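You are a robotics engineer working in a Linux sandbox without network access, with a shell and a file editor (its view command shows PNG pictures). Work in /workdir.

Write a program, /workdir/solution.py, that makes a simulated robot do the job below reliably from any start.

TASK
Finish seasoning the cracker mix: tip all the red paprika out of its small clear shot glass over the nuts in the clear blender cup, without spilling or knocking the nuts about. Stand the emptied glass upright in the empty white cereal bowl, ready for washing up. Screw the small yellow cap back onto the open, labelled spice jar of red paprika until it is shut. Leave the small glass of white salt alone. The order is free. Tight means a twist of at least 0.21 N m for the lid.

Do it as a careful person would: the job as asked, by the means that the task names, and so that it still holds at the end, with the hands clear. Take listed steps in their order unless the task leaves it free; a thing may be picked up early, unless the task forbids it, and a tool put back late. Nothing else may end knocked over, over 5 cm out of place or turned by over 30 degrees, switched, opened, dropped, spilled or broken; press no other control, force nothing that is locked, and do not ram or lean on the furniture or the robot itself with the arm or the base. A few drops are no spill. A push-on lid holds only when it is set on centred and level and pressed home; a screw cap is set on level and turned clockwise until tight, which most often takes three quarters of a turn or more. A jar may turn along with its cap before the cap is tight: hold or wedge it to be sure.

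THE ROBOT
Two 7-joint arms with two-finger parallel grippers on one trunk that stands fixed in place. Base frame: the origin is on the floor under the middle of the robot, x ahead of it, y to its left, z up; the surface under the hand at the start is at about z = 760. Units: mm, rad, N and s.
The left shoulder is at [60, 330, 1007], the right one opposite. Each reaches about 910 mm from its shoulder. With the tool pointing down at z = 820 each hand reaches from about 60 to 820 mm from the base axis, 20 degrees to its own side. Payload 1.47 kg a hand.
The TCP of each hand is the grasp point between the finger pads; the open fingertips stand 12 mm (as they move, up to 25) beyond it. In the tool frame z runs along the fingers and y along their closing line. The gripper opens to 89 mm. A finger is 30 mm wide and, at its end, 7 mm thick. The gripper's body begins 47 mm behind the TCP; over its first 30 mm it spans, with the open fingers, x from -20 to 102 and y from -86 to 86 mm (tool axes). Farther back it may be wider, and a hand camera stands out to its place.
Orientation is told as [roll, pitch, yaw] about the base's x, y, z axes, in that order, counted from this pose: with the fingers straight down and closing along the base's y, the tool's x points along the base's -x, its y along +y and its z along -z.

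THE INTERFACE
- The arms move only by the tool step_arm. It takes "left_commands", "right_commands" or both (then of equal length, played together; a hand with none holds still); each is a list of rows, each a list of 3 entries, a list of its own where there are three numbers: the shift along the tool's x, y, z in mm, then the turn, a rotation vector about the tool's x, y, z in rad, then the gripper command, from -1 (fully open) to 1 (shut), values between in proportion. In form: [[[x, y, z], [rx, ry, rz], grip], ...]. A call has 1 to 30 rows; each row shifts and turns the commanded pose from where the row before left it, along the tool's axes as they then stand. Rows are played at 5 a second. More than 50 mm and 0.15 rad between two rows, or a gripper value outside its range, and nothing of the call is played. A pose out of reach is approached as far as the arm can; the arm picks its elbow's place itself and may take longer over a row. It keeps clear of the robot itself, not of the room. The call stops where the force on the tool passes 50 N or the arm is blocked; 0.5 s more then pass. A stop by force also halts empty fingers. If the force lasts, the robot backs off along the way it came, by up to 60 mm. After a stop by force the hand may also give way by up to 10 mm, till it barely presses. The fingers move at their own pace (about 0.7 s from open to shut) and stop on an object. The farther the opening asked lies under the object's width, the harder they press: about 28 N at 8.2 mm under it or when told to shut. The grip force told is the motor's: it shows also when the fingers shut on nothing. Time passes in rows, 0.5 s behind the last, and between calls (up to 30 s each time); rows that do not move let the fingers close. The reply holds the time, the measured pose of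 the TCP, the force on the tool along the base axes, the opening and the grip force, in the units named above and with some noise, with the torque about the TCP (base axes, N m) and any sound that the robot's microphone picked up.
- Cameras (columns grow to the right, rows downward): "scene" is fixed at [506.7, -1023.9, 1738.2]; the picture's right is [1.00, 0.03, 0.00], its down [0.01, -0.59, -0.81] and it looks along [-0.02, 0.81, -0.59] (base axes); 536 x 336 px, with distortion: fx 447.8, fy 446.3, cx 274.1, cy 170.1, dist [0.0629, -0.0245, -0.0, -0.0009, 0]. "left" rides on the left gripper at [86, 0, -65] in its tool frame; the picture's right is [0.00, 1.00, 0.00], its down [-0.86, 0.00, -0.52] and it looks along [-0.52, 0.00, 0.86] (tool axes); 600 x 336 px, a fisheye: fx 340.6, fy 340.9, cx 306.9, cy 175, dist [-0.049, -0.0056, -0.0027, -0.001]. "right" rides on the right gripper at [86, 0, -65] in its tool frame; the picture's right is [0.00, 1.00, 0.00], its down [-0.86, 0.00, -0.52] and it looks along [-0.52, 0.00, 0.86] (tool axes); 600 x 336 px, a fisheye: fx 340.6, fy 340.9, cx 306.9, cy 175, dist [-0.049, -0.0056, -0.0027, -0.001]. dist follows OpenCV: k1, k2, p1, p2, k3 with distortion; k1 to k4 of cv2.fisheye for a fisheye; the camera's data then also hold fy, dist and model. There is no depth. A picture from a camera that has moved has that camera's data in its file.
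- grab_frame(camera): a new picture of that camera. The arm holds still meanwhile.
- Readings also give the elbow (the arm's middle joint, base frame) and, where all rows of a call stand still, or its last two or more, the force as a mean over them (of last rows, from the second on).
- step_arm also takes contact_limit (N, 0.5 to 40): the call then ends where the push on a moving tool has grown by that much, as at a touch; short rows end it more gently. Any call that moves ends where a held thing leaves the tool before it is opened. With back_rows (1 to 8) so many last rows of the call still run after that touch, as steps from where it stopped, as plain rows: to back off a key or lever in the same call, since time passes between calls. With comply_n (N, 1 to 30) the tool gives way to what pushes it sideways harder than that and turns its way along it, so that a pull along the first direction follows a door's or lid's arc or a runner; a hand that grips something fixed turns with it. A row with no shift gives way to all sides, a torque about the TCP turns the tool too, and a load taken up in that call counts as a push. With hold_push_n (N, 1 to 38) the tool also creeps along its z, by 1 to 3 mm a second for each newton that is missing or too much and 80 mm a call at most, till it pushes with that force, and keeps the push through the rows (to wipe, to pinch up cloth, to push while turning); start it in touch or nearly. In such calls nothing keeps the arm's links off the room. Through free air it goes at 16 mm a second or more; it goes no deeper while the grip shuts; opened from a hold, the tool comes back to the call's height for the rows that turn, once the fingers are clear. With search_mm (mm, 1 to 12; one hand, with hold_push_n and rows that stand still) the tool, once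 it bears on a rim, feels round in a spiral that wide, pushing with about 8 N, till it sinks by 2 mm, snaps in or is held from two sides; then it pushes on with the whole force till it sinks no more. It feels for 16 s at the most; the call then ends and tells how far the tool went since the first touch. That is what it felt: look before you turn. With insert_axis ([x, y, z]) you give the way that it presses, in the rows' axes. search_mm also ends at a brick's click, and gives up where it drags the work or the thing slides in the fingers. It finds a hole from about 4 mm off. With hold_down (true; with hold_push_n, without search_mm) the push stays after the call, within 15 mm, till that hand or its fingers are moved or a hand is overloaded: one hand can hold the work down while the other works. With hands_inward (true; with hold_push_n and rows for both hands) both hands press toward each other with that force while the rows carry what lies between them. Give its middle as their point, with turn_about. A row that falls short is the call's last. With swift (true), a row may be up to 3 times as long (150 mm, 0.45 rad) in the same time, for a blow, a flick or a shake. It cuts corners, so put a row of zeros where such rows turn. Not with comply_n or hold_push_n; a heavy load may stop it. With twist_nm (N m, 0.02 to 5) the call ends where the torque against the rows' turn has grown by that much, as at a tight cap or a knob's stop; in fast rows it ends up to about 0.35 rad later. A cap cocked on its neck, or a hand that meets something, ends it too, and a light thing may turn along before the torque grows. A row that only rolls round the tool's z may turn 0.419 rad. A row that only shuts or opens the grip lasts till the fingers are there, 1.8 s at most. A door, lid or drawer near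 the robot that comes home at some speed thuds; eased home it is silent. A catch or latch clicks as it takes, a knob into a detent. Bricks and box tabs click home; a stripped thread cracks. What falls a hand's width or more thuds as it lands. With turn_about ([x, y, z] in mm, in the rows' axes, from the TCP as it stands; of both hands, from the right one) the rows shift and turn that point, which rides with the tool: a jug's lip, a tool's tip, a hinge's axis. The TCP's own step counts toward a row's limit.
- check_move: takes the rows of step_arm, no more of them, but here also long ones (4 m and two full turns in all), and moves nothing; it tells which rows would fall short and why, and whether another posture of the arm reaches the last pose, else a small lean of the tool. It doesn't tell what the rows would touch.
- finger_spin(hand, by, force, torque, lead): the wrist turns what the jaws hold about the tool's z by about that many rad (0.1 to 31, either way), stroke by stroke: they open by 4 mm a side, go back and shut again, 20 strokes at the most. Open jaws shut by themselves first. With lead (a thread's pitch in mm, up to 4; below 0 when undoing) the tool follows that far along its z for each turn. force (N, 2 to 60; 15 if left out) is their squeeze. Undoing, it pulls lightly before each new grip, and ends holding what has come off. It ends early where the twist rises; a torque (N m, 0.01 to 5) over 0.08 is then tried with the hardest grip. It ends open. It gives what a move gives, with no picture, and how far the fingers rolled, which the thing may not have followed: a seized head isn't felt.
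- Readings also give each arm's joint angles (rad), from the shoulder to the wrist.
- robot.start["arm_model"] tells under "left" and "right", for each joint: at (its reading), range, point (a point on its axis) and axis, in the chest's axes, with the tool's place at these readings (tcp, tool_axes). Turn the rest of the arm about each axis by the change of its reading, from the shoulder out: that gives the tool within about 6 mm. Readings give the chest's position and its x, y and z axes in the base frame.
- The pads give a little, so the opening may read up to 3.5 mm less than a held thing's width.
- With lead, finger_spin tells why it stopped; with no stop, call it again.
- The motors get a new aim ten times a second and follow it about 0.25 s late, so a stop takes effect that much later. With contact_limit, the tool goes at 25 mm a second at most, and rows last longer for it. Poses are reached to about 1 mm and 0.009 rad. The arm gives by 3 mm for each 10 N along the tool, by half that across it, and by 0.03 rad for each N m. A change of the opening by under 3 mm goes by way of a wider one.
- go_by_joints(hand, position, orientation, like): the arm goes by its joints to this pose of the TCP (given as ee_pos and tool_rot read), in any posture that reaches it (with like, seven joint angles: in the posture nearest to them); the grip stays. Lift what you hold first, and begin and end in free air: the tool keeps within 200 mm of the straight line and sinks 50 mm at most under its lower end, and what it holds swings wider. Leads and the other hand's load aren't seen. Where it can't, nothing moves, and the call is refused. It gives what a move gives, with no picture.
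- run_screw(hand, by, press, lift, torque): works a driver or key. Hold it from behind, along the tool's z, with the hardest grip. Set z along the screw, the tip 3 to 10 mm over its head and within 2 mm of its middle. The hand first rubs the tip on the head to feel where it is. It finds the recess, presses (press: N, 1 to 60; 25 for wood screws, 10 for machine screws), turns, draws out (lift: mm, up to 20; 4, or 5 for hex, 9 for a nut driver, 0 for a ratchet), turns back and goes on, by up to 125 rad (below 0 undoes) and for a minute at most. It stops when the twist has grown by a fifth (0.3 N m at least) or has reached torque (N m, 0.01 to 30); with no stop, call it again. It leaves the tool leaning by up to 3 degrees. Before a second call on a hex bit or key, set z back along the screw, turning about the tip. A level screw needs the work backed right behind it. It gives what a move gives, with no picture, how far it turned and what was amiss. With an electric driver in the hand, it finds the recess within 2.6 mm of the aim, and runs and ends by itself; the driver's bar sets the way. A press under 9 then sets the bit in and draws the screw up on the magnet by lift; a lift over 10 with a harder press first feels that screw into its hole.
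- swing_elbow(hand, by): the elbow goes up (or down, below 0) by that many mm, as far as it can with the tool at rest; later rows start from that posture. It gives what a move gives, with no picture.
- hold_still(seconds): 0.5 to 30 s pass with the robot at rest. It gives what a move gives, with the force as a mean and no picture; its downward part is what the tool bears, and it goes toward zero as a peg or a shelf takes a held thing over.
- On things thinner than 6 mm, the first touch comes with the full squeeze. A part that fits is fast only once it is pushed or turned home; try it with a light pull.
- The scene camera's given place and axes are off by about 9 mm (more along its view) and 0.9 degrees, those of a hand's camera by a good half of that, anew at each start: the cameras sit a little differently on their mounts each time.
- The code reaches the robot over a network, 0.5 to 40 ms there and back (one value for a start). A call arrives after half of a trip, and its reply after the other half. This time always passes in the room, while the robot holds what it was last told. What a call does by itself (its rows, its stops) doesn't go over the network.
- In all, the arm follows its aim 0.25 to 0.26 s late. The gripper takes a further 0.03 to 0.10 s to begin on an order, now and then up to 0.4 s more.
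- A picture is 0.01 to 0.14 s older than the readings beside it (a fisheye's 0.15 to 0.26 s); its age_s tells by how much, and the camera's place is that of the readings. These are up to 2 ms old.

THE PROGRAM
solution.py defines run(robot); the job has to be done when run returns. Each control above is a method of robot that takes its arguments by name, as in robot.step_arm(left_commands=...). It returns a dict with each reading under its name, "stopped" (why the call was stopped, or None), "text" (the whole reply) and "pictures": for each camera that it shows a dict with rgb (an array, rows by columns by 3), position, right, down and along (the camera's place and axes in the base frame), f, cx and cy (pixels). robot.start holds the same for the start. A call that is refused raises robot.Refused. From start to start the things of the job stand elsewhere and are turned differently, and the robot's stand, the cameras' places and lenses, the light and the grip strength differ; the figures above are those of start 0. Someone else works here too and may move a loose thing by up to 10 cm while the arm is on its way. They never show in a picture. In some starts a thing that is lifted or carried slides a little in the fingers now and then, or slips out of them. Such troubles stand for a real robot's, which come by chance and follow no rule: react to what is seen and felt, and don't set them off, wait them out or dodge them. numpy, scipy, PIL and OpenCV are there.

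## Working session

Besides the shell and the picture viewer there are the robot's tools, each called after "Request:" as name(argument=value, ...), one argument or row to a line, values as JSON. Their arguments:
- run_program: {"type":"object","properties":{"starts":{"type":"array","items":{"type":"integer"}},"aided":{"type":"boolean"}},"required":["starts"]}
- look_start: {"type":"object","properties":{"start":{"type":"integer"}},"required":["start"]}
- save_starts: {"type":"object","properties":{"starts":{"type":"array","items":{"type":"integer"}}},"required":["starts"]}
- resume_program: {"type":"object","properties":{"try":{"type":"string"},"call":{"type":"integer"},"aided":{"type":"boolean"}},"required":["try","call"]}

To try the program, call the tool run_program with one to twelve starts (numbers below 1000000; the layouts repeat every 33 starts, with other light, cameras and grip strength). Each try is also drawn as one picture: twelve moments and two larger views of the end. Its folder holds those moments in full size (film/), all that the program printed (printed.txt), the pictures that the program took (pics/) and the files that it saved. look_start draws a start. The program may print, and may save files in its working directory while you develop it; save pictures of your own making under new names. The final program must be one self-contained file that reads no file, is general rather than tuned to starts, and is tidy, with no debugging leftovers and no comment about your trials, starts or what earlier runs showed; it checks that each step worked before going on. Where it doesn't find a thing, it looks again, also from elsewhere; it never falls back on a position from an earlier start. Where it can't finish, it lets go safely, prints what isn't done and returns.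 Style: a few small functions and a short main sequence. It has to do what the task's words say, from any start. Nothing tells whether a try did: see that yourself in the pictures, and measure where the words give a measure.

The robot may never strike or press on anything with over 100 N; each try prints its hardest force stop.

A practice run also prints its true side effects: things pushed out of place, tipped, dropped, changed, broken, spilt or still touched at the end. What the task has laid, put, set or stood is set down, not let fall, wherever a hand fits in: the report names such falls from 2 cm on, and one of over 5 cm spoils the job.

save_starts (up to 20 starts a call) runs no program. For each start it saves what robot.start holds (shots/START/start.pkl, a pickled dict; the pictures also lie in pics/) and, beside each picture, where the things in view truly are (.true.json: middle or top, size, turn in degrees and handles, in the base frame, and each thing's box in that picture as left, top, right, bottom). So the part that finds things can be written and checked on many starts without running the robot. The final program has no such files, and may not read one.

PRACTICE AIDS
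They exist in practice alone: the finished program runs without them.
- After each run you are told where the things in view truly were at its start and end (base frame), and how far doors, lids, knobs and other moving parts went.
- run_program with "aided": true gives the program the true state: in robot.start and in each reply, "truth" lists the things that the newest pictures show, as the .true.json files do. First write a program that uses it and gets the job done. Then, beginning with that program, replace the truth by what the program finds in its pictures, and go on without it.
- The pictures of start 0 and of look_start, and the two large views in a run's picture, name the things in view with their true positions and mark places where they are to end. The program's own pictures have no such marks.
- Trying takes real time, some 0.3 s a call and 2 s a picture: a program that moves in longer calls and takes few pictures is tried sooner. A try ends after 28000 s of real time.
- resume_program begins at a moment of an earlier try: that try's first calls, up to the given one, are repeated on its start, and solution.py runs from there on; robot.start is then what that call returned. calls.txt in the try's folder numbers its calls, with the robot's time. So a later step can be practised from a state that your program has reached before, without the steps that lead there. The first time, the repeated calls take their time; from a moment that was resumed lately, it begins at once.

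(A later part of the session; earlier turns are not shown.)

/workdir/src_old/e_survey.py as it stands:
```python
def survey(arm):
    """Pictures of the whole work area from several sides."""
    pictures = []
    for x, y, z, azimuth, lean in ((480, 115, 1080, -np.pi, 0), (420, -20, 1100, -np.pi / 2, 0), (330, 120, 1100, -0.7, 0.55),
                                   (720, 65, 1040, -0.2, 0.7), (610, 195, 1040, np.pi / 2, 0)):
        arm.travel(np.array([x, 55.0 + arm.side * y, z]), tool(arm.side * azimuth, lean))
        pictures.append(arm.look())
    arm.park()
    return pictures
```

```bash
cd /workdir; ls; ls runs | tail -20; cat tools/mk.sh; cat src/a_head.py src/b_cam.py src/d_see.py
```

```text
exp
pics
runs
shots
solution.py
src
src_old
start0
tools
view
012_start25
012_start3
012_start7
013_start2
014_start11
014_start3
014_start7
014_start8
015_start11
015_start5
015_start8
016_start11
016_start5
016_start8
017_start0
017_start14
017_start2
017_start20
017_start25
017_start9
#!/bin/bash
cd /workdir; cat src/a_head.py src/b_cam.py src/d_see.py src/c_arm.py src/e_survey.py src/f_glass.py src/g_cap.py src/h_main.py src/dev_log.py "$@" > solution.py
"""Tip the paprika over the nuts, stand its glass in the bowl and screw the cap onto the spice jar."""
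import contextlib
import functools
import itertools

import cv2
import numpy as np
from scipy.optimize import least_squares
from scipy.signal import fftconvolve
from scipy.spatial.transform import Rotation

# Lengths are in mm. The place of a thing is the middle of its top, in the base frame.
COUNTER = 760.0
BOARD = COUNTER + 28
CLEAR_Z = 990.0  # a hand at this height passes over everything in the work area
RADIUS = {"cup": 53, "paprika": 20.5, "salt": 20.5, "jar": 21.5, "cap": 19.5, "bowl": 75}
HEIGHT = {"cup": 100, "paprika": 56, "salt": 56, "jar": 100, "cap": 18, "bowl": 68}
BOWL_DEPTH = 60
GLASS_RINGS = [(20.2, 0), (15, -42)]
RINGS = {"cup": [(47, 1)], "paprika": GLASS_RINGS, "salt": GLASS_RINGS, "cap": [(18.5, -1)], "bowl": [(73.7, -1)],
         "jar": [(15.5, -1), (18, -6), (20.5, -27), (20.5, -42)]}  # radius and height over the top of the circles that show
HELD_RINGS = {"paprika": [(20.2, 0), (14.2, -42), (15.7, -53)], "cap": [(18.4, -0.5), (19, -17.5)]}
STIFFNESS = {"paprika": (0.02, 0.02, 0.1), "cap": (0.02, 0.003, 0.4)}  # how unlikely a slide is: along x, along z, by turning
TIGHT = 0.21  # N m
MAST = np.array([-115.0, 0.0, 0.0])  # the pole on the robot's trunk
UP = np.array([0.0, 0.0, 1.0])
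FINGERS_DOWN = np.diag([-1.0, 1.0, -1.0])
POUR, STAND, SHUT = "tip the paprika over the nuts", "stand the glass in the bowl", "screw the cap tight"


class Trouble(Exception):
    """A step did not work."""


# ---------------------------------------------------------------- geometry

def heading(azimuth):
    return np.array([np.cos(azimuth), np.sin(azimuth), 0.0])


def wrap(angle):
    return (angle + np.pi) % (2 * np.pi) - np.pi


def level(pos, z):
    return np.r_[pos[:2], z]


def apart(a, b):
    return np.hypot(*(a - b)[:2])


def tool(azimuth, lean=0.0):
    """Tool axes with the camera on the side of azimuth and the fingers leaning out that way (below 0: away from it)."""
    return Rotation.from_euler("ZY", [azimuth, -lean]).as_matrix() @ np.diag([1.0, -1.0, -1.0])


@functools.cache
def hand_points(opening):
    """Points on the fingers, links, body and camera of a hand, in tool axes."""
    half = opening / 2
    boxes = [(-23, 23, -50, 50, -55, -47), (-29, 29, -53, 53, -80, -60), (-35, 35, -53, 53, -120, -85),
             (-38, 38, -48, 48, -150, -120), (-42, 42, -50, 50, -260, -150), (-59, -35, -19, 19, -121, -77),
             (77, 111, -14, 14, -95, -61), (37, 85, -6, 6, -120, -88)]
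    for s in (1, -1):
        boxes += [(-16, 16, s * half, s * (half + 7), 10, 22), (-16, 16, s * half, s * (half + 14), -28, 10)]
        boxes += [(-8, 8, s * (half + y), s * (half + y), z - 8, z) for y, z in ((24, -29), (36, -38), (48, -47))]
    grids = [[np.linspace(a, b, 2 + int(abs(b - a) / 12)) for a, b in np.reshape(box, (3, 2))] for box in boxes]
    return np.array([point for grid in grids for point in itertools.product(*grid)])


def clearance(points, things, ignore):
    """The least distance of the points from the things, each taken as an upright cylinder."""
    least = np.inf
    for name in things.keys() - set(ignore):
        offset = points - things[name]
        beside, above = np.hypot(offset[:, 0], offset[:, 1]) - RADIUS[name], offset[:, 2]
        gap = np.where((beside > 0) & (above > 0), np.hypot(beside, above), np.maximum(beside, above))
        least = min(least, gap.min())
    return least


def forward(model, angles):
    """TCP, tool axes, joint places and joint axes in the chest's frame, for a stack of postures."""
    rot, shift = np.tile(np.eye(3), (len(angles), 1, 1)), np.zeros((len(angles), 3))
    places, axes = [], []
    for point, axis, turn in zip(model["point"], np.array(model["axis"]), (angles - model["at"]).T):
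        places.append(rot @ point + shift)
        axes.append(rot @ axis)
        rot = rot @ Rotation.from_rotvec(turn[:, None] * axis).as_matrix()
        shift = places[-1] - rot @ point
    return rot @ model["tcp"] + shift, rot @ np.transpose(model["tool_axes"]), np.stack(places, 1), np.stack(axes, 1)


def easy_posture(model, pos, rot):
    """The least strained posture for a pose in the chest's frame: its strain, joint angles and joint places."""
    low, high = np.transpose(model["range"])
    angles = np.random.default_rng(0).uniform([-1.5, -0.5, -1, 0.5, -2.5, 0, -2.5], [1.5, 1, 1, 2.5, 2.5, 2, 2.5], (200, 7))
    for _ in range(40):
        tcp, axes, places, hinges = forward(model, angles)
        error = np.c_[pos - tcp, 200 * Rotation.from_matrix(rot @ axes.transpose(0, 2, 1)).as_rotvec()]
        slope = np.concatenate([np.cross(hinges, tcp[:, None] - places), 200 * hinges], 2)
        step = (slope @ np.linalg.solve(slope.transpose(0, 2, 1) @ slope + 100 * np.eye(6), error[..., None]))[..., 0]
        step /= np.maximum(1, np.abs(step).max(1, keepdims=True) / 0.3)
        angles = np.clip(angles + step, low + 0.05, high - 0.05)
    near_limits = np.maximum(0, 0.5 - np.minimum(angles - low, high - angles)).sum(1)
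    low_wrist = np.maximum(0, -140 - places[:, 4, 2])
    strain = 4 * near_limits + low_wrist / 20 + angles[:, 2] ** 2 + 0.1 * np.abs(angles[:, 4]) - places[:, 3, 2] / 300
    strain[np.linalg.norm(error, axis=1) > 1] = np.inf
    best = strain.argmin()
    return strain[best], angles[best], places[best]


# ---------------------------------------------------------------- cameras

def remount(picture, mount):
    """The picture with its camera shifted (mm) and turned (mrad) on the mount."""
    axes = np.stack([picture["right"], picture["down"], picture["along"]], 1)
    right, down, along = (axes @ Rotation.from_rotvec(mount[3:] / 1000).as_matrix()).T
    return dict(picture, position=picture["position"] + axes @ mount[:3], right=right, down=down, along=along)


def bend(picture, angle):
    return np.polyval([*picture["dist"][::-1], 1], angle ** 2)


def project(picture, points):
    offset = points - picture["position"]
    x, y, z = offset @ picture["right"], offset @ picture["down"], offset @ picture["along"]
    radius = np.hypot(x, y) + 1e-9
    angle = np.arctan2(radius, z)
    scale = angle * bend(picture, np.minimum(angle, 1.2)) / radius
    return np.stack([picture["cx"] + picture["f"] * x * scale, picture["cy"] + picture["fy"] * y * scale], -1)


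def rays(picture, pixels):
    x, y = (pixels[:, 0] - picture["cx"]) / picture["f"], (pixels[:, 1] - picture["cy"]) / picture["fy"]
    angle = radius = np.hypot(x, y) + 1e-9
    for _ in range(6):
        angle = radius / bend(picture, angle)
    local = np.c_[x * np.sin(angle) / radius, y * np.sin(angle) / radius, np.cos(angle)]
    return local @ np.stack([picture["right"], picture["down"], picture["along"]])


def unhidden(picture, pos, rot, opening, loaded):
    """A mask of the pixels that the fingers, and what they hold, leave free."""
    mask = np.full(picture["rgb"].shape[:2], 255, np.uint8)
    points = hand_points(int(opening))
    points = points[points[:, 2] > -46]
    for part in [np.r_[points, [[25, 0, 25]]]] if loaded else [points[points[:, 1] > 0], points[points[:, 1] < 0]]:
        cv2.fillConvexPoly(mask, cv2.convexHull(project(picture, pos + part @ rot.T).astype(np.int32)), 0)
    return cv2.erode(mask, np.ones((5, 5), np.uint8), borderValue=0)


def plane(low, high, z, step):
    """A level grid of points."""
    x, y = np.meshgrid(np.arange(low[0], high[0], step), np.arange(low[1], high[1], step), indexing="ij")
    return np.stack([x, y, np.full_like(x, z)], -1)


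def sample(picture, points):
    """The picture's colours at a grid of points in space, and which of them are in sight."""
    pixels = project(picture, points).astype(np.float32)
    return (cv2.remap(picture["rgb"].astype(np.float32), pixels, None, cv2.INTER_LINEAR),
            cv2.remap(picture["free"], pixels, None, cv2.INTER_NEAREST) > 0)


def wood_grain(picture):
    """Marks in the counter's grain: their places, their descriptors and their pixels."""
    grid = plane(picture["position"] - 420, picture["position"] + 420, COUNTER, 0.8)
    colours, seen = sample(picture, grid)
    grey = np.log(colours.mean(-1) + 20)
    grey = np.clip(128 + 500 * (grey - cv2.GaussianBlur(grey, (0, 0), 12)), 0, 255).astype(np.uint8)
    finder = cv2.SIFT_create(3000, contrastThreshold=0.02, enable_precise_upscale=True)
    marks, descriptors = finder.detectAndCompute(grey, cv2.erode(seen.astype(np.uint8), np.ones((15, 15), np.uint8)))
    places = grid[0, 0] + 0.8 * np.array([[*mark.pt[::-1], 0] for mark in marks])
    return places, descriptors, project(picture, places)


def calibrate(pictures):
    """The camera's shift and turn on its mount that make the pictures agree on the counter's grain."""
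    marks, pairs = [wood_grain(picture) for picture in pictures], []
    for i, j in itertools.combinations(range(len(pictures)), 2):
        matches = np.array([(a.queryIdx, a.trainIdx) for a, b in cv2.BFMatcher().knnMatch(marks[i][1], marks[j][1], 2)
                            if a.distance < 0.8 * b.distance and apart(marks[i][0][a.queryIdx], marks[j][0][a.trainIdx]) < 40])
        if len(matches):
            pairs.append((i, j, marks[i][2][matches[:, 0]], marks[j][2][matches[:, 1]]))

    def on_counter(picture, pixels):
        ways = rays(picture, pixels)
        return picture["position"][:2] + ways[:, :2] * (COUNTER - picture["position"][2]) / ways[:, 2:]

    def misfit(mount, tolerance):
        moved = [remount(picture, mount) for picture in pictures]
        gaps = np.concatenate([on_counter(moved[i], a) - on_counter(moved[j], b) for i, j, a, b in pairs]) / tolerance
        squares = (gaps ** 2).sum(1, keepdims=True) + 1e-9
        return np.r_[(gaps * np.sqrt(np.log1p(squares) / squares)).ravel(), mount / [4, 4, 4, 10, 10, 10]]

    mount = np.zeros(6)
    for tolerance in (5, 2, 0.7):
        mount = least_squares(misfit, mount, args=(tolerance,)).x
    return mount


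def edges(colours, blur):
    """Edges as complex numbers of doubled angle, so that light to dark and dark to light count alike."""
    shades = cv2.GaussianBlur(np.log(colours.astype(np.float32) + 25), (0, 0), blur)
    slope = cv2.Sobel(shades, -1, 0, 1, scale=1 / 8) + 1j * cv2.Sobel(shades, -1, 1, 0, scale=1 / 8)
    return (slope ** 2).mean(-1) / ((np.abs(slope) ** 2).mean(-1) + 0.035 ** 2)


def offsets(grid, reach):
    """The steps of the grid up to reach, as complex numbers."""
    step = grid[1, 0, 0] - grid[0, 0, 0]
    span = step * np.arange(-int(reach / step), int(reach / step) + 1)
    return span[:, None] + 1j * span + 1e-9


def ring_map(pictures, grid, radius):
    """How well the pictures together show a level circle round each point of the grid."""
    offset = offsets(grid, radius + 4)
    band = np.exp(-0.5 * ((np.abs(offset) - radius) / 1.2) ** 2)
    found, views = 0, 0
    for picture in pictures:
        colours, seen = sample(picture, grid)
        found, views = found + seen * edges(colours, 0.8), views + seen
    along = fftconvolve(found, band * (offset.conj() / np.abs(offset)) ** 2, "same").real
    return along / (fftconvolve(views, band, "same") + 0.3 * len(pictures) ** 0.5 * band.sum())


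def tint_map(pictures, grid, radius):
    """The shares of red, green and blue round each point of the grid, and the brightness."""
    disc = 1.0 * (np.abs(offsets(grid, radius)) < radius)
    total, views = 0, 0
    for picture in pictures:
        colours, seen = sample(picture, grid)
        total, views = total + seen[..., None] * colours, views + seen
    mean = (cv2.filter2D(total, -1, disc) + 1) / (cv2.filter2D(views.astype(np.float32), -1, disc)[..., None] + 1)
    return *np.moveaxis(mean / mean.sum(-1, keepdims=True), -1, 0), mean.mean(-1)


def likeness(pictures, name, grid):
    """How much it looks as if the top of the thing were at each point of the grid."""
    score = np.mean([ring_map(pictures, grid + height * UP, radius) for radius, height in RINGS[name]], 0)
    if name == "cap":
        red, green, blue, _ = tint_map(pictures, grid, 14)
        return score * np.clip((green - blue - 0.1) / 0.1, 0, 1)
    if name == "cup":
        return score * np.clip(tint_map(pictures, grid - 15 * UP, 25)[3] / 70, 0, 1)
    if name in ("paprika", "salt"):
        red, green, blue, _ = tint_map(pictures, grid - 40 * UP, 8)
        white = np.clip((0.16 - red + blue) / 0.06, 0, 1)
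        return score * (white if name == "salt" else 1 - white)
    return score


def find_all(pictures):
    """The places of the things in the work area; the clearest ones are taken first."""
    options, things = [], {}
    for name in RINGS:
        for support in (COUNTER,) if name in ("jar", "bowl") else (COUNTER, BOARD):
            grid = plane((140, -620), (1000, 500), support + HEIGHT[name], 1.5)
            options.append((name, grid, likeness(pictures, name, grid)))
    while options:
        name, grid, score = max(options, key=lambda option: option[2].max())
        if score.max() < 0.15:
            break
        things[name] = grid.reshape(-1, 3)[score.argmax()]
        SCORES[name] = round(float(score.max()), 2)
        distance = np.linalg.norm((grid - things[name])[..., :2], axis=-1)
        options = [(other, grid, score * (distance > RADIUS[name] + RADIUS[other] - 8)) for other, grid, score in options if other != name]
    return things
SCORES = {}


def locate(pictures, name, near, reach):
    """The best place for a thing within reach of near, and its likeness there."""
    margin = reach + RADIUS[name] + 6
    grid = plane(near - margin, near + margin, near[2], 0.5 if margin < 80 else 1.0)
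    score = likeness(pictures, name, grid) * (np.linalg.norm(grid - near, axis=-1) < reach)
    return grid.reshape(-1, 3)[score.argmax()], score.max()


def glass_axes(lean):
    """For a thing that is upright when the tool has this lean: its up and its outward direction in tool axes."""
    return np.array([[np.sin(lean), 0 * lean, -np.cos(lean)], [np.cos(lean), 0 * lean, np.sin(lean)]])


def fit_held(picture, pos, rot, name, top, lean):
    """Where a held thing has slid to between the fingers: its top in tool axes, and the lean that stands it upright."""
    field = edges(picture["rgb"], 1.2).astype(np.complex64)[..., None].view(np.float32)
    turns = np.linspace(0, 2 * np.pi, 60, endpoint=False)[:, None]
    start = best = np.array([top[0], top[2], lean])
    for span in ([12, 14, 0.4], [2, 3, 0.06]):
        poses = best + span * np.array(list(itertools.product(np.linspace(-1, 1, 25), repeat=3)))
        up, out = glass_axes(poses[:, 2]).transpose(0, 2, 1)[:, :, None]
        score = -np.linalg.norm((poses - start) * STIFFNESS[name], axis=1)
        for radius, height in HELD_RINGS[name]:
            ring = (np.insert(poses[:, None, :2], 1, 0, 2) + height * up
                    + radius * (np.cos(turns) * out + np.sin(turns) * [0, 1, 0]))
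            pixels = project(picture, pos + ring @ rot.T).astype(np.float32)
            across = (np.roll(pixels, 1, 1) - np.roll(pixels, -1, 1)) @ [1, 1j]
            found = cv2.remap(field, pixels, None, cv2.INTER_LINEAR) @ [1, 1j]
            score += (found * (across / np.abs(across)) ** 2).real.mean(1) / len(HELD_RINGS[name])
        best = poses[score.argmax()]
    return np.array([best[0], 0, best[1]]), best[2]


def red_share(picture, pos, rot, top, lean):
    """The share of the held glass's floor that is covered with red grains."""
    up, out = glass_axes(lean)
    across = plane((-9, -9), (9.1, 9.1), 0, 0.25)
    floor = top - 42 * up + across[..., :1] * out + across[..., 1:2] * [0, 1, 0]
    red, green, blue = np.moveaxis(sample(picture, pos + floor @ rot.T)[0], -1, 0)
    return np.mean(red - green > 0.18 * (red + green + blue))
```

```bash
cd /workdir; cat src/c_arm.py src/e_survey.py src/f_glass.py
```

```text
# ---------------------------------------------------------------- the arms

class Arm:
    """One arm with its gripper and camera. Both arms share the newest readings."""

    def __init__(self, robot, name, readings):
        self.robot, self.name, self.readings = robot, name, readings
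        self.side = 1 if name == "left" else -1
        self.model = robot.start["arm_model"][name]
        self.chest = np.array(robot.start["chest position"])
        self.shoulder = self.chest + self.model["point"][0]
        self.command = -1.0
        self.mount = None
        self.load = self.source = self.top = self.lean = None

    def read(self, key):
        return np.array(self.readings[f"{self.name}_{key}"], float)

    @property
    def pos(self):
        return self.read("ee_pos")

    @property
    def rot(self):
        return Rotation.from_euler("xyz", self.read("tool_rot")).as_matrix() @ FINGERS_DOWN

    def bearing(self, pos):
        return np.arctan2(*(pos - self.shoulder)[1::-1])

    def wrist(self, pos, rot):
        """Where the wrist joint is when the arm stretches out to a pose."""
        behind = pos - 247 * rot[:, 2]
        across = rot[:, :2] @ rot[:, :2].T @ (behind - self.shoulder)
        return behind - 76 * across / np.linalg.norm(across)

    def slack(self, pos, rot):
        """How much farther the arm could stretch at a pose."""
        return 649 - np.linalg.norm(self.wrist(pos, rot) - self.shoulder)

    def room(self, poses, opening, things, floor, ignore=()):
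        """The least distance of hand and wrist from the things at these poses; none if the hand dips under floor."""
        hand = np.concatenate([pos + hand_points(opening) @ rot.T for pos, rot in poses])
        if hand[:, 2].min() < floor:
            return -np.inf
        wrists = np.array([self.wrist(*pose) for pose in poses])
        return min(clearance(hand, things, ignore), clearance(wrists, things, ignore) - 55)

    def call(self, control, **arguments):
        try:
            self.readings.update(getattr(self.robot, control)(**arguments))
        except self.robot.Refused as refusal:
            raise Trouble(f"{control} was refused: {refusal}") from None
        return self.readings["stopped"]

    def rows(self, poses, step, turn):
        pos, rot, rows = self.pos, self.rot, []
        for goal, axes in poses:
            spin = Rotation.from_matrix(rot.T @ axes).as_rotvec()
            count = int(max(np.linalg.norm(goal - pos) / step, np.linalg.norm(spin) / turn)) + 1
            for _ in range(count):
                rows.append([(rot.T @ (goal - pos) / count).tolist(), (spin / count).tolist(), self.command])
                rot = rot @ Rotation.from_rotvec(spin / count).as_matrix()
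            pos = goal
        return rows

    def play(self, rows, **options):
        """Play rows; tell why they were stopped, if they were."""
        for first in range(0, len(rows), 30):
            if self.call("step_arm", **{f"{self.name}_commands": rows[first:first + 30]}, **options):
                break
        return self.readings["stopped"]

    def can_follow(self, poses):
        rows = self.rows(poses, 400, 1.0)
        return "every row is in reach" in self.robot.check_move(**{f"{self.name}_commands": rows})["text"]

    def move(self, *poses, step=35, turn=0.14, within=6, **options):
        """Go through the poses in straight lines and make sure of arriving."""
        goal, axes = poses[-1]
        for way in (poses, poses[-1:], poses[-1:]):
            if self.play(self.rows(way, step, turn), **options):
                raise Trouble(f"the {self.name} arm was stopped: {self.readings['stopped']}")
            miss = max(np.linalg.norm(goal - self.pos), 100 * Rotation.from_matrix(self.rot.T @ axes).magnitude())
            if miss < within or miss > 20:
                break
        if miss > within + 2.5:
            raise Trouble(f"the {self.name} arm fell {miss:.0f} mm short")

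    def near_body(self, pos):
        """The point at travelling height on the way from the shoulder to pos where the arm can swing freely."""
        out = self.shoulder + min(apart(pos, self.shoulder), 600) * heading(self.bearing(pos))
        return level(out, max(pos[2], CLEAR_Z))

    def travel(self, pos, rot, like=None):
        """Rise, and swing by the joints to a pose at travelling height."""
        if np.linalg.norm(self.near_body(self.pos) - self.pos) > 25:
            self.move((level(self.pos, max(self.pos[2], CLEAR_Z)), self.rot), (self.near_body(self.pos), self.rot), within=55)
        like = easy_posture(self.model, pos - self.chest, rot)[1] if like is None else like
        if self.call("go_by_joints", hand=self.name, position=pos.tolist(), like=like.tolist(),
                     orientation=Rotation.from_matrix(rot @ FINGERS_DOWN).as_euler("xyz").tolist()):
            raise Trouble(f"the {self.name} arm was stopped: {self.readings['stopped']}")

    def approach(self, pos, azimuth, lean=0.0):
        """Come to a pose from above, by way of an untwisted posture with the fingers down."""
        self.travel(self.near_body(pos), tool(azimuth))
        self.move((level(pos, max(pos[2], CLEAR_Z - 30)), tool(azimuth, lean)), (pos, tool(azimuth, lean)))

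    def park(self):
        home = np.array([320.0, 540 * self.side, 1080])
        if np.linalg.norm(home - self.pos) > 20:
            self.travel(home, tool(self.bearing(home)))

    def open(self, width):
        self.command = 1 - 2 * width / 89
        self.play([[[0, 0, 0], [0, 0, 0], self.command]])

    def holds(self, name):
        return self.command == 1 and abs(self.read("grip_width") - (2 * RADIUS[name] - 1)) < 4

    def grip(self, name):
        self.open(0)
        if not self.holds(name):
            raise Trouble(f"the fingers missed the {name}")

    def take(self, name, place, lean, z):
        """Grip a thing and lift it."""
        self.grip(name)
        self.load, self.source, self.top, self.lean = name, (self.pos, self.rot), self.rot.T @ (place - self.pos), lean
        self.move((level(self.pos, z), self.rot), step=15)
        self.check_load()

    def check_load(self):
        """Make sure that the hand still has its load and see how that sits in the fingers; give the picture."""
        picture = self.look()
        if not self.holds(self.load):
            raise Trouble(f"the {self.load} slipped out of the fingers")
        self.top, self.lean = fit_held(picture, self.pos, self.rot, self.load, self.top, self.lean)
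        return picture

    def has_paprika(self):
        return red_share(self.check_load(), self.pos, self.rot, self.top, self.lean) > 0.04

    def touch_down(self, z, limit):
        if not self.play(self.rows([(level(self.pos, z), self.rot)], 1.5, 0.1), contact_limit=limit) or not self.holds(self.load):
            raise Trouble(f"the {self.load} did not come to rest in the hand")

    def set_down(self, pos, rot):
        """Lower the load toward a pose until it stands, and let go."""
        self.move((pos + 22 * UP, rot), step=20, within=1)
        self.touch_down(pos[2] - 15, 3)
        note("set down", (self.pos - pos).round(1))
        self.open(57)
        self.load = None

    def look(self):
        self.call("hold_still", seconds=0.5)
        picture = self.robot.grab_frame(camera=self.name)["pictures"][self.name]
        picture = picture if self.mount is None else remount(picture, self.mount)
        return dict(picture, free=unhidden(picture, self.pos, self.rot, self.read("grip_width"), self.command == 1))


def survey(arms, attempt):
    """Look at the whole work area with both hands, from other places at each attempt, and find the things."""
    views = ((480, 115, 1080, -np.pi, 0), (420, -20, 1100, -np.pi / 2, 0), (330, 120, 1100, -0.7, 0.4), (360, 290, 1080, 0.3, 0.35),
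             (720, 65, 1040, -0.2, 0.7), (610, 195, 1040, np.pi / 2, 0))
    shift, pictures = min(attempt, 1) * 35 * heading(2.4 * attempt), []
    arms[1].park()
    for arm in arms:
        taken = []
        for x, y, z, azimuth, lean in views:
            arm.travel(shift + [x, 55 + arm.side * y, z], tool(arm.side * azimuth, lean))
            taken.append(arm.look())
        arm.park()
        if arm.mount is None:
            arm.mount = calibrate(taken)
            taken = [remount(picture, arm.mount) for picture in taken]
        pictures += taken
    return find_all(pictures)


def sight(arm, name, near, allowed=12):
    """The place of a thing in a new picture, if it is no farther than allowed from where it was."""
    place, score = locate([arm.look()], name, near, allowed + 30)
    if score < (0.3 if name in ("cup", "bowl") else 0.18) or apart(place, near) > allowed:
        raise Trouble(f"the {name} is not where it should be")
    return place


# ---------------------------------------------------------------- the paprika glass

def plan_glass_grip(arms, things):
    """The hand, heading and lean that reach the glass's rim with the most room, and the TCP's offset from the rim."""
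    options = []
    grips = ((45, -6, 2), (50, -2, 5), (55, 2, 7), (60, 4, 7))  # lean in degrees, TCP over the rim, TCP short of the axis
    for arm, (lean, over, short), azimuth in itertools.product(arms, grips, np.radians(np.arange(-90, 91, 3))):
        rot, offset = tool(azimuth, np.radians(lean)), over * UP - short * heading(azimuth)
        pos = things["paprika"] + offset
        slack = arm.slack(pos, rot)
        if slack > -1:
            room = arm.room([(pos, rot), (pos + hover(rot), rot)], 57, things, BOARD + 1, ignore=["paprika"])
            score = min(slack + 5, room, 22) - 0.3 * (lean - 45) - 3 * abs(azimuth - arm.bearing(pos))
            options += [(score, arm, azimuth, np.radians(lean), offset)] if room > 1 else []
    if not options:
        raise Trouble("no hand can get at the paprika glass")
    return max(options, key=lambda option: option[0])[1:]


def hover(rot):
    """From a leaning grip to where the camera looks into the glass."""
    return 25 * UP - 45 * rot[:, 2]


def pick_glass(arms, things):
    """Grip the glass by its rim and lift it; tell the arm."""
    arm, azimuth, lean, offset = plan_glass_grip(arms, things)
    rot = tool(azimuth, lean)
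    arm.open(57)
    arm.approach(things["paprika"] + offset + hover(rot) + 90 * UP - 30 * heading(azimuth), azimuth, lean)
    things["paprika"] = sight(arm, "paprika", things["paprika"])
    arm.move((things["paprika"] + offset + hover(rot), rot), step=25, within=1.5)
    things["paprika"] = sight(arm, "paprika", things["paprika"], allowed=5)
    arm.move((things["paprika"] + offset, rot), step=10, within=1, contact_limit=8)
    arm.take("paprika", things["paprika"], lean, CLEAR_Z - 20)
    return arm


def plan_pour(arm, things):
    """The ways to the cup and over it; the hand spins so that the glass tips toward the wrist, between the fingers."""
    cup, bearing = things["cup"], arm.bearing(things["cup"])
    lip = arm.top + 19 * glass_axes(arm.lean)[1]
    stage = arm.near_body(cup - 110 * heading(bearing))
    azimuths = bearing + arm.side * np.radians([35, -35, 20, -20, 50, -50, 0])
    for (last, beyond), azimuth in itertools.product(((135, 10), (135, 0), (128, 0), (128, -10), (121, -10)), azimuths):
        tipping = []
        for angle, over, out in ((75, 55, -70), (85, 28, -25), (95, 15, 0), (105, 14, beyond), (120, 14, beyond), (last, 16, beyond)):
            rot = tool(azimuth + np.pi, arm.lean - np.radians(angle))
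            tipping.append((cup + over * UP + out * heading(azimuth) - rot @ lip, rot))
        coming = [(stage, tool(bearing)), (stage, tool(azimuth + np.pi))] + tipping[:2]
        if arm.room(tipping, 40, things, BOARD + 18, ignore=["paprika"]) > 4 and arm.can_follow(coming + tipping[2:]):
            note("pour az", last, beyond, np.degrees(azimuth - bearing).round())
            return coming, tipping[2:]
    raise Trouble("the glass cannot be tipped over the cup")


def pour(arm, things):
    """Tip the glass over the middle of the cup until it is empty."""
    for _ in range(3):
        bearing = arm.bearing(things["cup"])
        arm.move((level(things["cup"] - 110 * heading(bearing), CLEAR_Z), tool(bearing, np.radians(33))), step=25, turn=0.1)
        things["cup"] = sight(arm, "cup", things["cup"], allowed=110)
        if not arm.has_paprika():
            raise Trouble("there is no paprika in this glass")
        coming, tipping = plan_pour(arm, things)
        arm.move(*coming[:2], step=25)
        locate([arm.look()], "cup", things["cup"], 40)
        arm.move(coming[2], step=20, turn=0.06, within=2)
        locate([arm.look()], "cup", things["cup"], 40)
        arm.move(*coming[3:], step=20, turn=0.06, within=2)
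        arm.move(*tipping, step=6, turn=0.025)
        arm.call("hold_still", seconds=1.5)
        arm.move(*tipping[-2::-1], *coming[::-1], step=25, turn=0.1)
        if not arm.has_paprika():
            return
    raise Trouble("paprika is left in the glass")


def standing_pose(arm, bowl, azimuth):
    """The pose that puts the held glass's foot in the middle of the bowl, as upright as the bowl's rim lets it be."""
    rot = tool(azimuth, min(arm.lean, np.radians(56)))
    foot = arm.top - HEIGHT["paprika"] * glass_axes(arm.lean)[0]
    return bowl - BOWL_DEPTH * UP - rot @ foot, rot


def plan_standing(arm, things):
    """The heading for setting the glass into the bowl, and a pose that looks into the bowl."""
    options = []
    for azimuth in np.radians(np.arange(-120, 121, 15)):
        pos, rot = standing_pose(arm, things["bowl"], azimuth)
        view = level(pos - 110 * heading(azimuth), CLEAR_Z), tool(azimuth, np.radians(33))
        folded = min(apart(arm.wrist(*pose), arm.shoulder) for pose in (view, (pos, rot))) - 200
        room = min(arm.room([(pos, rot)], 57, things, BOARD, ignore=["bowl", "paprika"]), arm.slack(pos, rot), folded, 40)
        options.append((room - 5 * abs(azimuth - arm.bearing(pos)), azimuth, [view, (pos + 90 * UP, rot), (pos, rot)]))
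    for _, azimuth, way in sorted(options, key=lambda option: -option[0])[:6]:
        if arm.can_follow(way):
            return azimuth, way[0]
    raise Trouble("the hand cannot get into the bowl")


def stand_in_bowl(arm, things):
    arm.move(plan_standing(arm, things)[1])
    things["bowl"] = sight(arm, "bowl", things["bowl"], allowed=110)
    azimuth, view = plan_standing(arm, things)
    pos, rot = standing_pose(arm, things["bowl"], azimuth)
    arm.move((pos + 90 * UP, rot), step=25)
    things["bowl"] = sight(arm, "bowl", things["bowl"])
    arm.check_load()
    arm.set_down(*standing_pose(arm, things["bowl"], azimuth))
    arm.move((arm.pos + 60 * UP, arm.rot), (view[0] + 40 * heading(azimuth), view[1]), step=20)
    things["paprika"], score = locate([arm.look()], "salt", things["bowl"] + (HEIGHT["paprika"] - BOWL_DEPTH) * UP, 25)
    arm.park()
    if score < 0.3:
        raise Trouble("the glass does not stand upright in the bowl")
```

```bash
cd /workdir; cat src/g_cap.py src/h_main.py src/dev_log.py
```

```text
# ---------------------------------------------------------------- the cap and the jar

def holding_poses(jar, azimuth):
    """The holding hand over, before and round the jar, nearly level and low enough to leave room for the other."""
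    return [(jar + over * UP - short * heading(azimuth), tool(azimuth, np.radians(lean)))
            for over, short, lean in ((110, 60, 55), (10, 37, 80), (-46, 12, 80))]


def stroke(capper, jar, azimuth):
    """First and last heading of a clockwise stroke that keeps clear of the holding hand and of the wrist's limit."""
    limit = wrap(capper.bearing(jar) + np.pi - azimuth)
    if limit > 0:
        return azimuth + min(0.5, limit - 0.3), azimuth - 0.5
    return azimuth + 0.5, azimuth + max(-0.5, limit + 0.3)


def plan_jar_hold(arms, things):
    """The ways to hold the jar, best first: the holding arm, the capping arm, and the holder's heading and posture."""
    jar, options = things["jar"], []
    for (holder, capper), slant in itertools.product((arms, arms[::-1]), np.radians(np.arange(0, 111, 10))):
        azimuth = -holder.side * slant
        pos, rot = holding_poses(jar, azimuth)[2]
        first, last = stroke(capper, jar, azimuth)
        if capper.slack(level(jar, CLEAR_Z), tool(0)) < 10 or first - last < 0.4:
            continue
        strain, angles, places = easy_posture(holder.model, pos - holder.chest, rot)
        forearm = holder.chest + np.linspace(places[3], places[4], 6)
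        room = min(clearance(pos + hand_points(65) @ rot.T, things, ["jar", "cap"]), clearance(forearm, things, []) - 55,
                   *(min(apart(point, MAST) - 110, apart(point, capper.shoulder) - 160) for point in forearm))
        if room > 8 and np.isfinite(strain):
            options.append((strain + max(0, 1 - room / 40) - (first - last), holder, capper, azimuth, angles))
    return [option[1:] for option in sorted(options, key=lambda option: option[0])]


def pick_cap(arm, things):
    bearing, over = arm.bearing(things["cap"]), 8 * UP

    def room(azimuth):
        pose = things["cap"] + over, tool(azimuth)
        return min(arm.room([pose], 62, things, COUNTER, ignore=["cap"]), 30) - 3 * abs(azimuth - bearing)

    rot = tool(max(bearing + np.radians(np.arange(-120, 121, 10)), key=room))
    arm.open(62)
    arm.travel(level(things["cap"], CLEAR_Z), rot)
    things["cap"] = sight(arm, "cap", things["cap"])
    arm.move((things["cap"] + 60 * UP, rot), within=1.5)
    things["cap"] = sight(arm, "cap", things["cap"], allowed=5)
    arm.move((things["cap"] + over, rot), step=15, within=1, contact_limit=8)
    arm.take("cap", things["cap"], 0.0, 930)


def hold_jar(arm, holds, things):
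    """Close the hand round the jar in the first of the holds that the arm gets to; tell its heading."""
    arm.open(65)
    for azimuth, posture in holds:
        poses = holding_poses(things["jar"], azimuth)
        with contextlib.suppress(Trouble):
            arm.travel(*poses[0], like=posture)
            if arm.can_follow(poses[1:]):
                break
        note("  no hold at", np.degrees(azimuth).round())
    else:
        raise Trouble("the holding hand cannot get at the jar")
    note("holder", arm.name, np.degrees(azimuth).round(), posture.round(1))
    things["jar"] = sight(arm, "jar", things["jar"])
    arm.move(holding_poses(things["jar"], azimuth)[1], step=25, within=1.5)
    sight(arm, "jar", things["jar"], allowed=6)
    arm.move(holding_poses(things["jar"], azimuth)[2], step=15, within=1, contact_limit=8)
    arm.grip("jar")
    return azimuth


def cap_height(arm, jar):
    """How far the held cap's top is over the jar's mouth."""
    return (arm.pos + arm.rot @ arm.top - jar)[2]


def seat_cap(arm, jar, azimuth):
    """Set the cap level onto the neck, feeling round for it if it lands on the rim; tell where the neck is."""
    arm.move((level(jar, CLEAR_Z), tool(azimuth)), step=25, within=1.5)
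    jar = (jar + sight(arm, "jar", jar, allowed=5)) / 2
    arm.move((jar + 60 * UP, tool(azimuth)), step=25)
    arm.check_load()
    rot = tool(azimuth, arm.lean if abs(arm.lean) > 0.09 else 0)
    arm.move((jar + 27 * UP - rot @ arm.top, rot), step=15, within=0.7)
    arm.touch_down(arm.pos[2] - 30, 4)
    note("touch", arm.pos - jar, cap_height(arm, jar))
    if cap_height(arm, jar) > 11:
        arm.play([[[0, 0, 0], [0, 0, 0], 1]] * 5, hold_push_n=8, search_mm=4)
        note("search", arm.pos - jar, cap_height(arm, jar), arm.readings["stopped"])
    if cap_height(arm, jar) > 11:
        raise Trouble("the cap does not go over the neck")
    return (jar + level(arm.pos + arm.rot @ arm.top, jar[2])) / 2


def regrip(arm, jar, azimuth):
    arm.open(50)
    arm.move((jar + 12 * UP, tool(azimuth)), within=1.5)
    arm.grip("cap")


def turn_cap(arm, jar, start, end, angle, **options):
    """Turn the cap in strokes from one heading to another until it stops or has gone by angle; tell how far it went."""
    count, turned = int(abs(start - end) / 0.1) + 1, 0
    while turned < angle:
        regrip(arm, jar, start)
        stopped = arm.play([[[0, 0, 0], [0, 0, (start - end) / count], 1]] * count, **options)
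        turned += Rotation.from_matrix(tool(start).T @ arm.rot).magnitude()
        if stopped:
            break
    return turned


def twist(capper, holder):
    """The clockwise torque on the cap, as the mean of what the two hands feel."""
    capper.call("hold_still", seconds=0.5)
    return (capper.read("torque")[2] - holder.read("torque")[2]) / 2


def tighten(capper, holder):
    """Turn on in small steps until the twist is well over what counts as tight; tell the twist."""
    rest, felt = np.mean([twist(capper, holder) for _ in range(3)]), [0]
    while len(felt) < 14 and np.mean(felt[-2:]) < TIGHT + 0.09:
        capper.play([[[0, 0, 0], [0, 0, 0.04], 1]])
        felt.append(twist(capper, holder) - rest)
    note("tighten", round(rest, 2), np.round(felt, 2), capper.read("torque"), holder.read("torque"))
    return np.mean(felt[-2:])


def screw_cap(capper, holder, azimuth, jar):
    first, last = stroke(capper, jar, azimuth)
    jar = seat_cap(capper, jar, first)
    turned = turn_cap(capper, jar, first, last, 12, hold_push_n=5, twist_nm=0.18)
    regrip(capper, jar, first)
    capper.top = np.array([0, 0, 8.0])
    capper.check_load()
    note("turned", np.degrees(turned).round(), cap_height(capper, jar), capper.lean)
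    if turned < 2 or cap_height(capper, jar) > 9 or tighten(capper, holder) < TIGHT + 0.03:
        turn_cap(capper, jar, last, first, turned + 1)
        raise Trouble("the cap did not take the thread")
    capper.open(60)
    capper.load = None


def close_jar(arms, things, to_do):
    options = plan_jar_hold(arms, things)
    if not options:
        raise Trouble("the hands cannot get at the jar together")
    holder, capper = options[0][:2]
    pick_cap(capper, things)
    waiting = np.array([470, np.clip(things["jar"][1] + 250 * capper.side, -300, 520), CLEAR_Z])
    aside = waiting, tool(capper.bearing(waiting))
    capper.move(aside, step=25)
    azimuth = hold_jar(holder, [option[2:] for option in options if option[0] is holder], things)
    screw_cap(capper, holder, azimuth, things["jar"])
    to_do.remove(SHUT)
    capper.move((level(capper.pos, CLEAR_Z), capper.rot), aside, step=25)
    holder.open(65)
    holder.move(*holding_poses(things["jar"], azimuth)[1::-1], step=20)
    sight(holder, "cap", things["jar"] + 4 * UP)
    holder.park()
    capper.park()


# ---------------------------------------------------------------- the job

def let_go(arms):
    """Put back what the hands carry, open them and draw them out of the way, the upper hand first."""
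    for arm in sorted(arms, key=lambda arm: -arm.pos[2]):
        with contextlib.suppress(Trouble):
            if arm.load and arm.holds(arm.load):
                pos, rot = arm.source
                over = level(arm.pos, max(arm.pos[2], CLEAR_Z - 20))
                arm.move((over, arm.rot), (over, rot), (level(pos, CLEAR_Z - 20), rot), step=25, within=15)
                arm.set_down(pos, rot)
            elif arm.command == 1:
                arm.open(60)
            arm.load = None
            arm.park()


def season(arms, things, to_do):
    arm = pick_glass(arms, things)
    if POUR in to_do:
        pour(arm, things)
        to_do.remove(POUR)
    stand_in_bowl(arm, things)
    to_do.remove(STAND)


def run(robot):
    readings = dict(robot.start)
    arms = [Arm(robot, name, readings) for name in ("left", "right")]
    to_do, things, surveys = [POUR, STAND, SHUT], None, itertools.count()
    for job, goal, needed in ((season, STAND, {"paprika", "salt", "cup", "bowl"}), (close_jar, SHUT, {"cap", "jar"})):
        for _ in range(4):
            if goal not in to_do:
                break
            try:
                things = things or survey(arms, next(surveys))
                if missing := needed - things.keys():
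                    raise Trouble(f"not found: {', '.join(sorted(missing))}")
                job(arms, things, to_do)
            except Trouble as trouble:
                print(f"Trouble: {trouble}")
                let_go(arms)
                things = None
    print(f"Not done: {', '.join(to_do)}" if to_do else "Done")


# ---- development wrapper
import pickle, sys, time, traceback
np.set_printoptions(suppress=True,linewidth=200,precision=2)
LOG=[]; TRUTH={}; NOW=[0]; GUIDE=False
NAMES={'paprika glass':'paprika','blender cup':'cup','spice jar':'jar','lid':'cap','cereal bowl':'bowl','salt glass':'salt'}
def note(*a): print(f'[{NOW[0]:.0f}]',*a)
def note_truth(r):
    NOW[0]=r.get('time_s') or NOW[0]
    for t in r.get('truth',[]):
        if t['name'] in NAMES and 'centre' in t: TRUTH[NAMES[t['name']]]=dict(t,time=NOW[0])
        if t['name']=='bowl': TRUTH['bowl']=dict(t,centre=[t['top'][0],t['top'][1],794],tilt=0,time=NOW[0])
def true_top(n): return np.array(TRUTH[n]['centre'],float)+HEIGHT[n]/2*UP if n in TRUTH else np.full(3,np.nan)
def stack(f,n=5):
    tag=[]
    while f and len(tag)<n:
        if not f.f_code.co_name.startswith('dev_'): tag.append(f.f_code.co_name)
        f=f.f_back
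    return tag
_call=Arm.call
def dev_call(self,control,**k):
    r=_call(self,control,**k); note_truth(self.readings); self.readings.pop('truth',None); return r
Arm.call=dev_call
_look=Arm.look
def dev_look(self):
    got=[]; robot=self.robot
    class Tap:
        Refused=robot.Refused
        def __getattr__(s,n): return getattr(robot,n)
        def grab_frame(s,**k): got.append(robot.grab_frame(**k)); return got[0]
    self.robot=Tap()
    try: p=_look(self)
    finally: self.robot=robot
    note_truth(got[0]); raw=got[0]['pictures'][self.name]
    LOG.append(dict(tag=stack(sys._getframe(1)),hand=self.name,pic=dict(raw,rgb=cv2.imencode('.png',raw['rgb'])[1]),mount=self.mount,pos=self.pos,rot=self.rot,width=float(self.read('grip_width')),loaded=self.command==1,load=self.load,top=self.top,lean=self.lean,truth={k:dict(v) for k,v in TRUTH.items()},time=NOW[0]))
    return p
Arm.look=dev_look
_locate=locate
def dev_locate(pictures,name,near,reach):
    place,score=_locate(pictures,name,near,reach); tag=stack(sys._getframe(1))
    LOG[-1].update(name=name,near=near,reach=reach,place=place,score=score)
    n='paprika' if name=='salt' else name
    note(f'#{len(LOG)-1} locate',name,tag[:2],f'score {score:.2f} shift {apart(place,near):.1f} err',(place-true_top(n))[:2])
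    if GUIDE and (apart(place,true_top(n))>3 or score<0.15) and apart(near,true_top(n))<reach+2: note('   GUIDED'); return level(true_top(n),near[2]),1
    return place,score
locate=dev_locate
_find_all=find_all
def dev_find_all(pictures):
    th=_find_all(pictures)
    note('found',{n:(SCORES[n],(p-true_top(n)).round(1).tolist() if TRUTH else p.tolist()) for n,p in th.items()})
    for n in TRUTH if GUIDE else []:
        if n not in th or np.linalg.norm(th[n]-true_top(n))>6: note('   GUIDED',n); th[n]=true_top(n)
    return th
find_all=dev_find_all
_fit=fit_held
def dev_fit(picture,pos,rot,name,top,lean):
    t,l=_fit(picture,pos,rot,name,top,lean); o=''
    if name in TRUTH: o=f"true {rot.T@(np.array(TRUTH[name]['centre'])-pos)} tilt {TRUTH[name]['tilt']} tool {np.degrees(np.arccos(min(1,-rot[2,2]))):.0f}"
    note(f'#{len(LOG)-1} held',name,'centre',t-HEIGHT[name]/2*glass_axes(l)[0],f'lean {np.degrees(l):.0f}',o); return t,l
fit_held=dev_fit
_red_share=red_share
def dev_red(*a):
    r=_red_share(*a); note(f'red {r:.2f}'); return r
red_share=dev_red
_let_go=let_go
def dev_let_go(arms):
    e=sys.exc_info()[1]; rd=arms[0].readings
    note('at',[f.name+':'+str(f.lineno) for f in traceback.extract_tb(e.__traceback__) if not f.name.startswith('dev_')][1:],[l[:250] for l in rd['text'].split('\n') if not l.startswith(('left_','right_','chest','time_s','truth'))][:6])
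    note([(a.pos,a.read('grip_width'),a.read('joint angles')) for a in arms],{k:(v['centre'],v['tilt']) for k,v in TRUTH.items()})
    _let_go(arms); note('let go',[(a.pos,a.load) for a in arms])
let_go=dev_let_go
_run=run
def run(robot):
    note_truth(robot.start)
    try: _run(robot)
    finally: pickle.dump(LOG,open('log.pkl','wb'))
```

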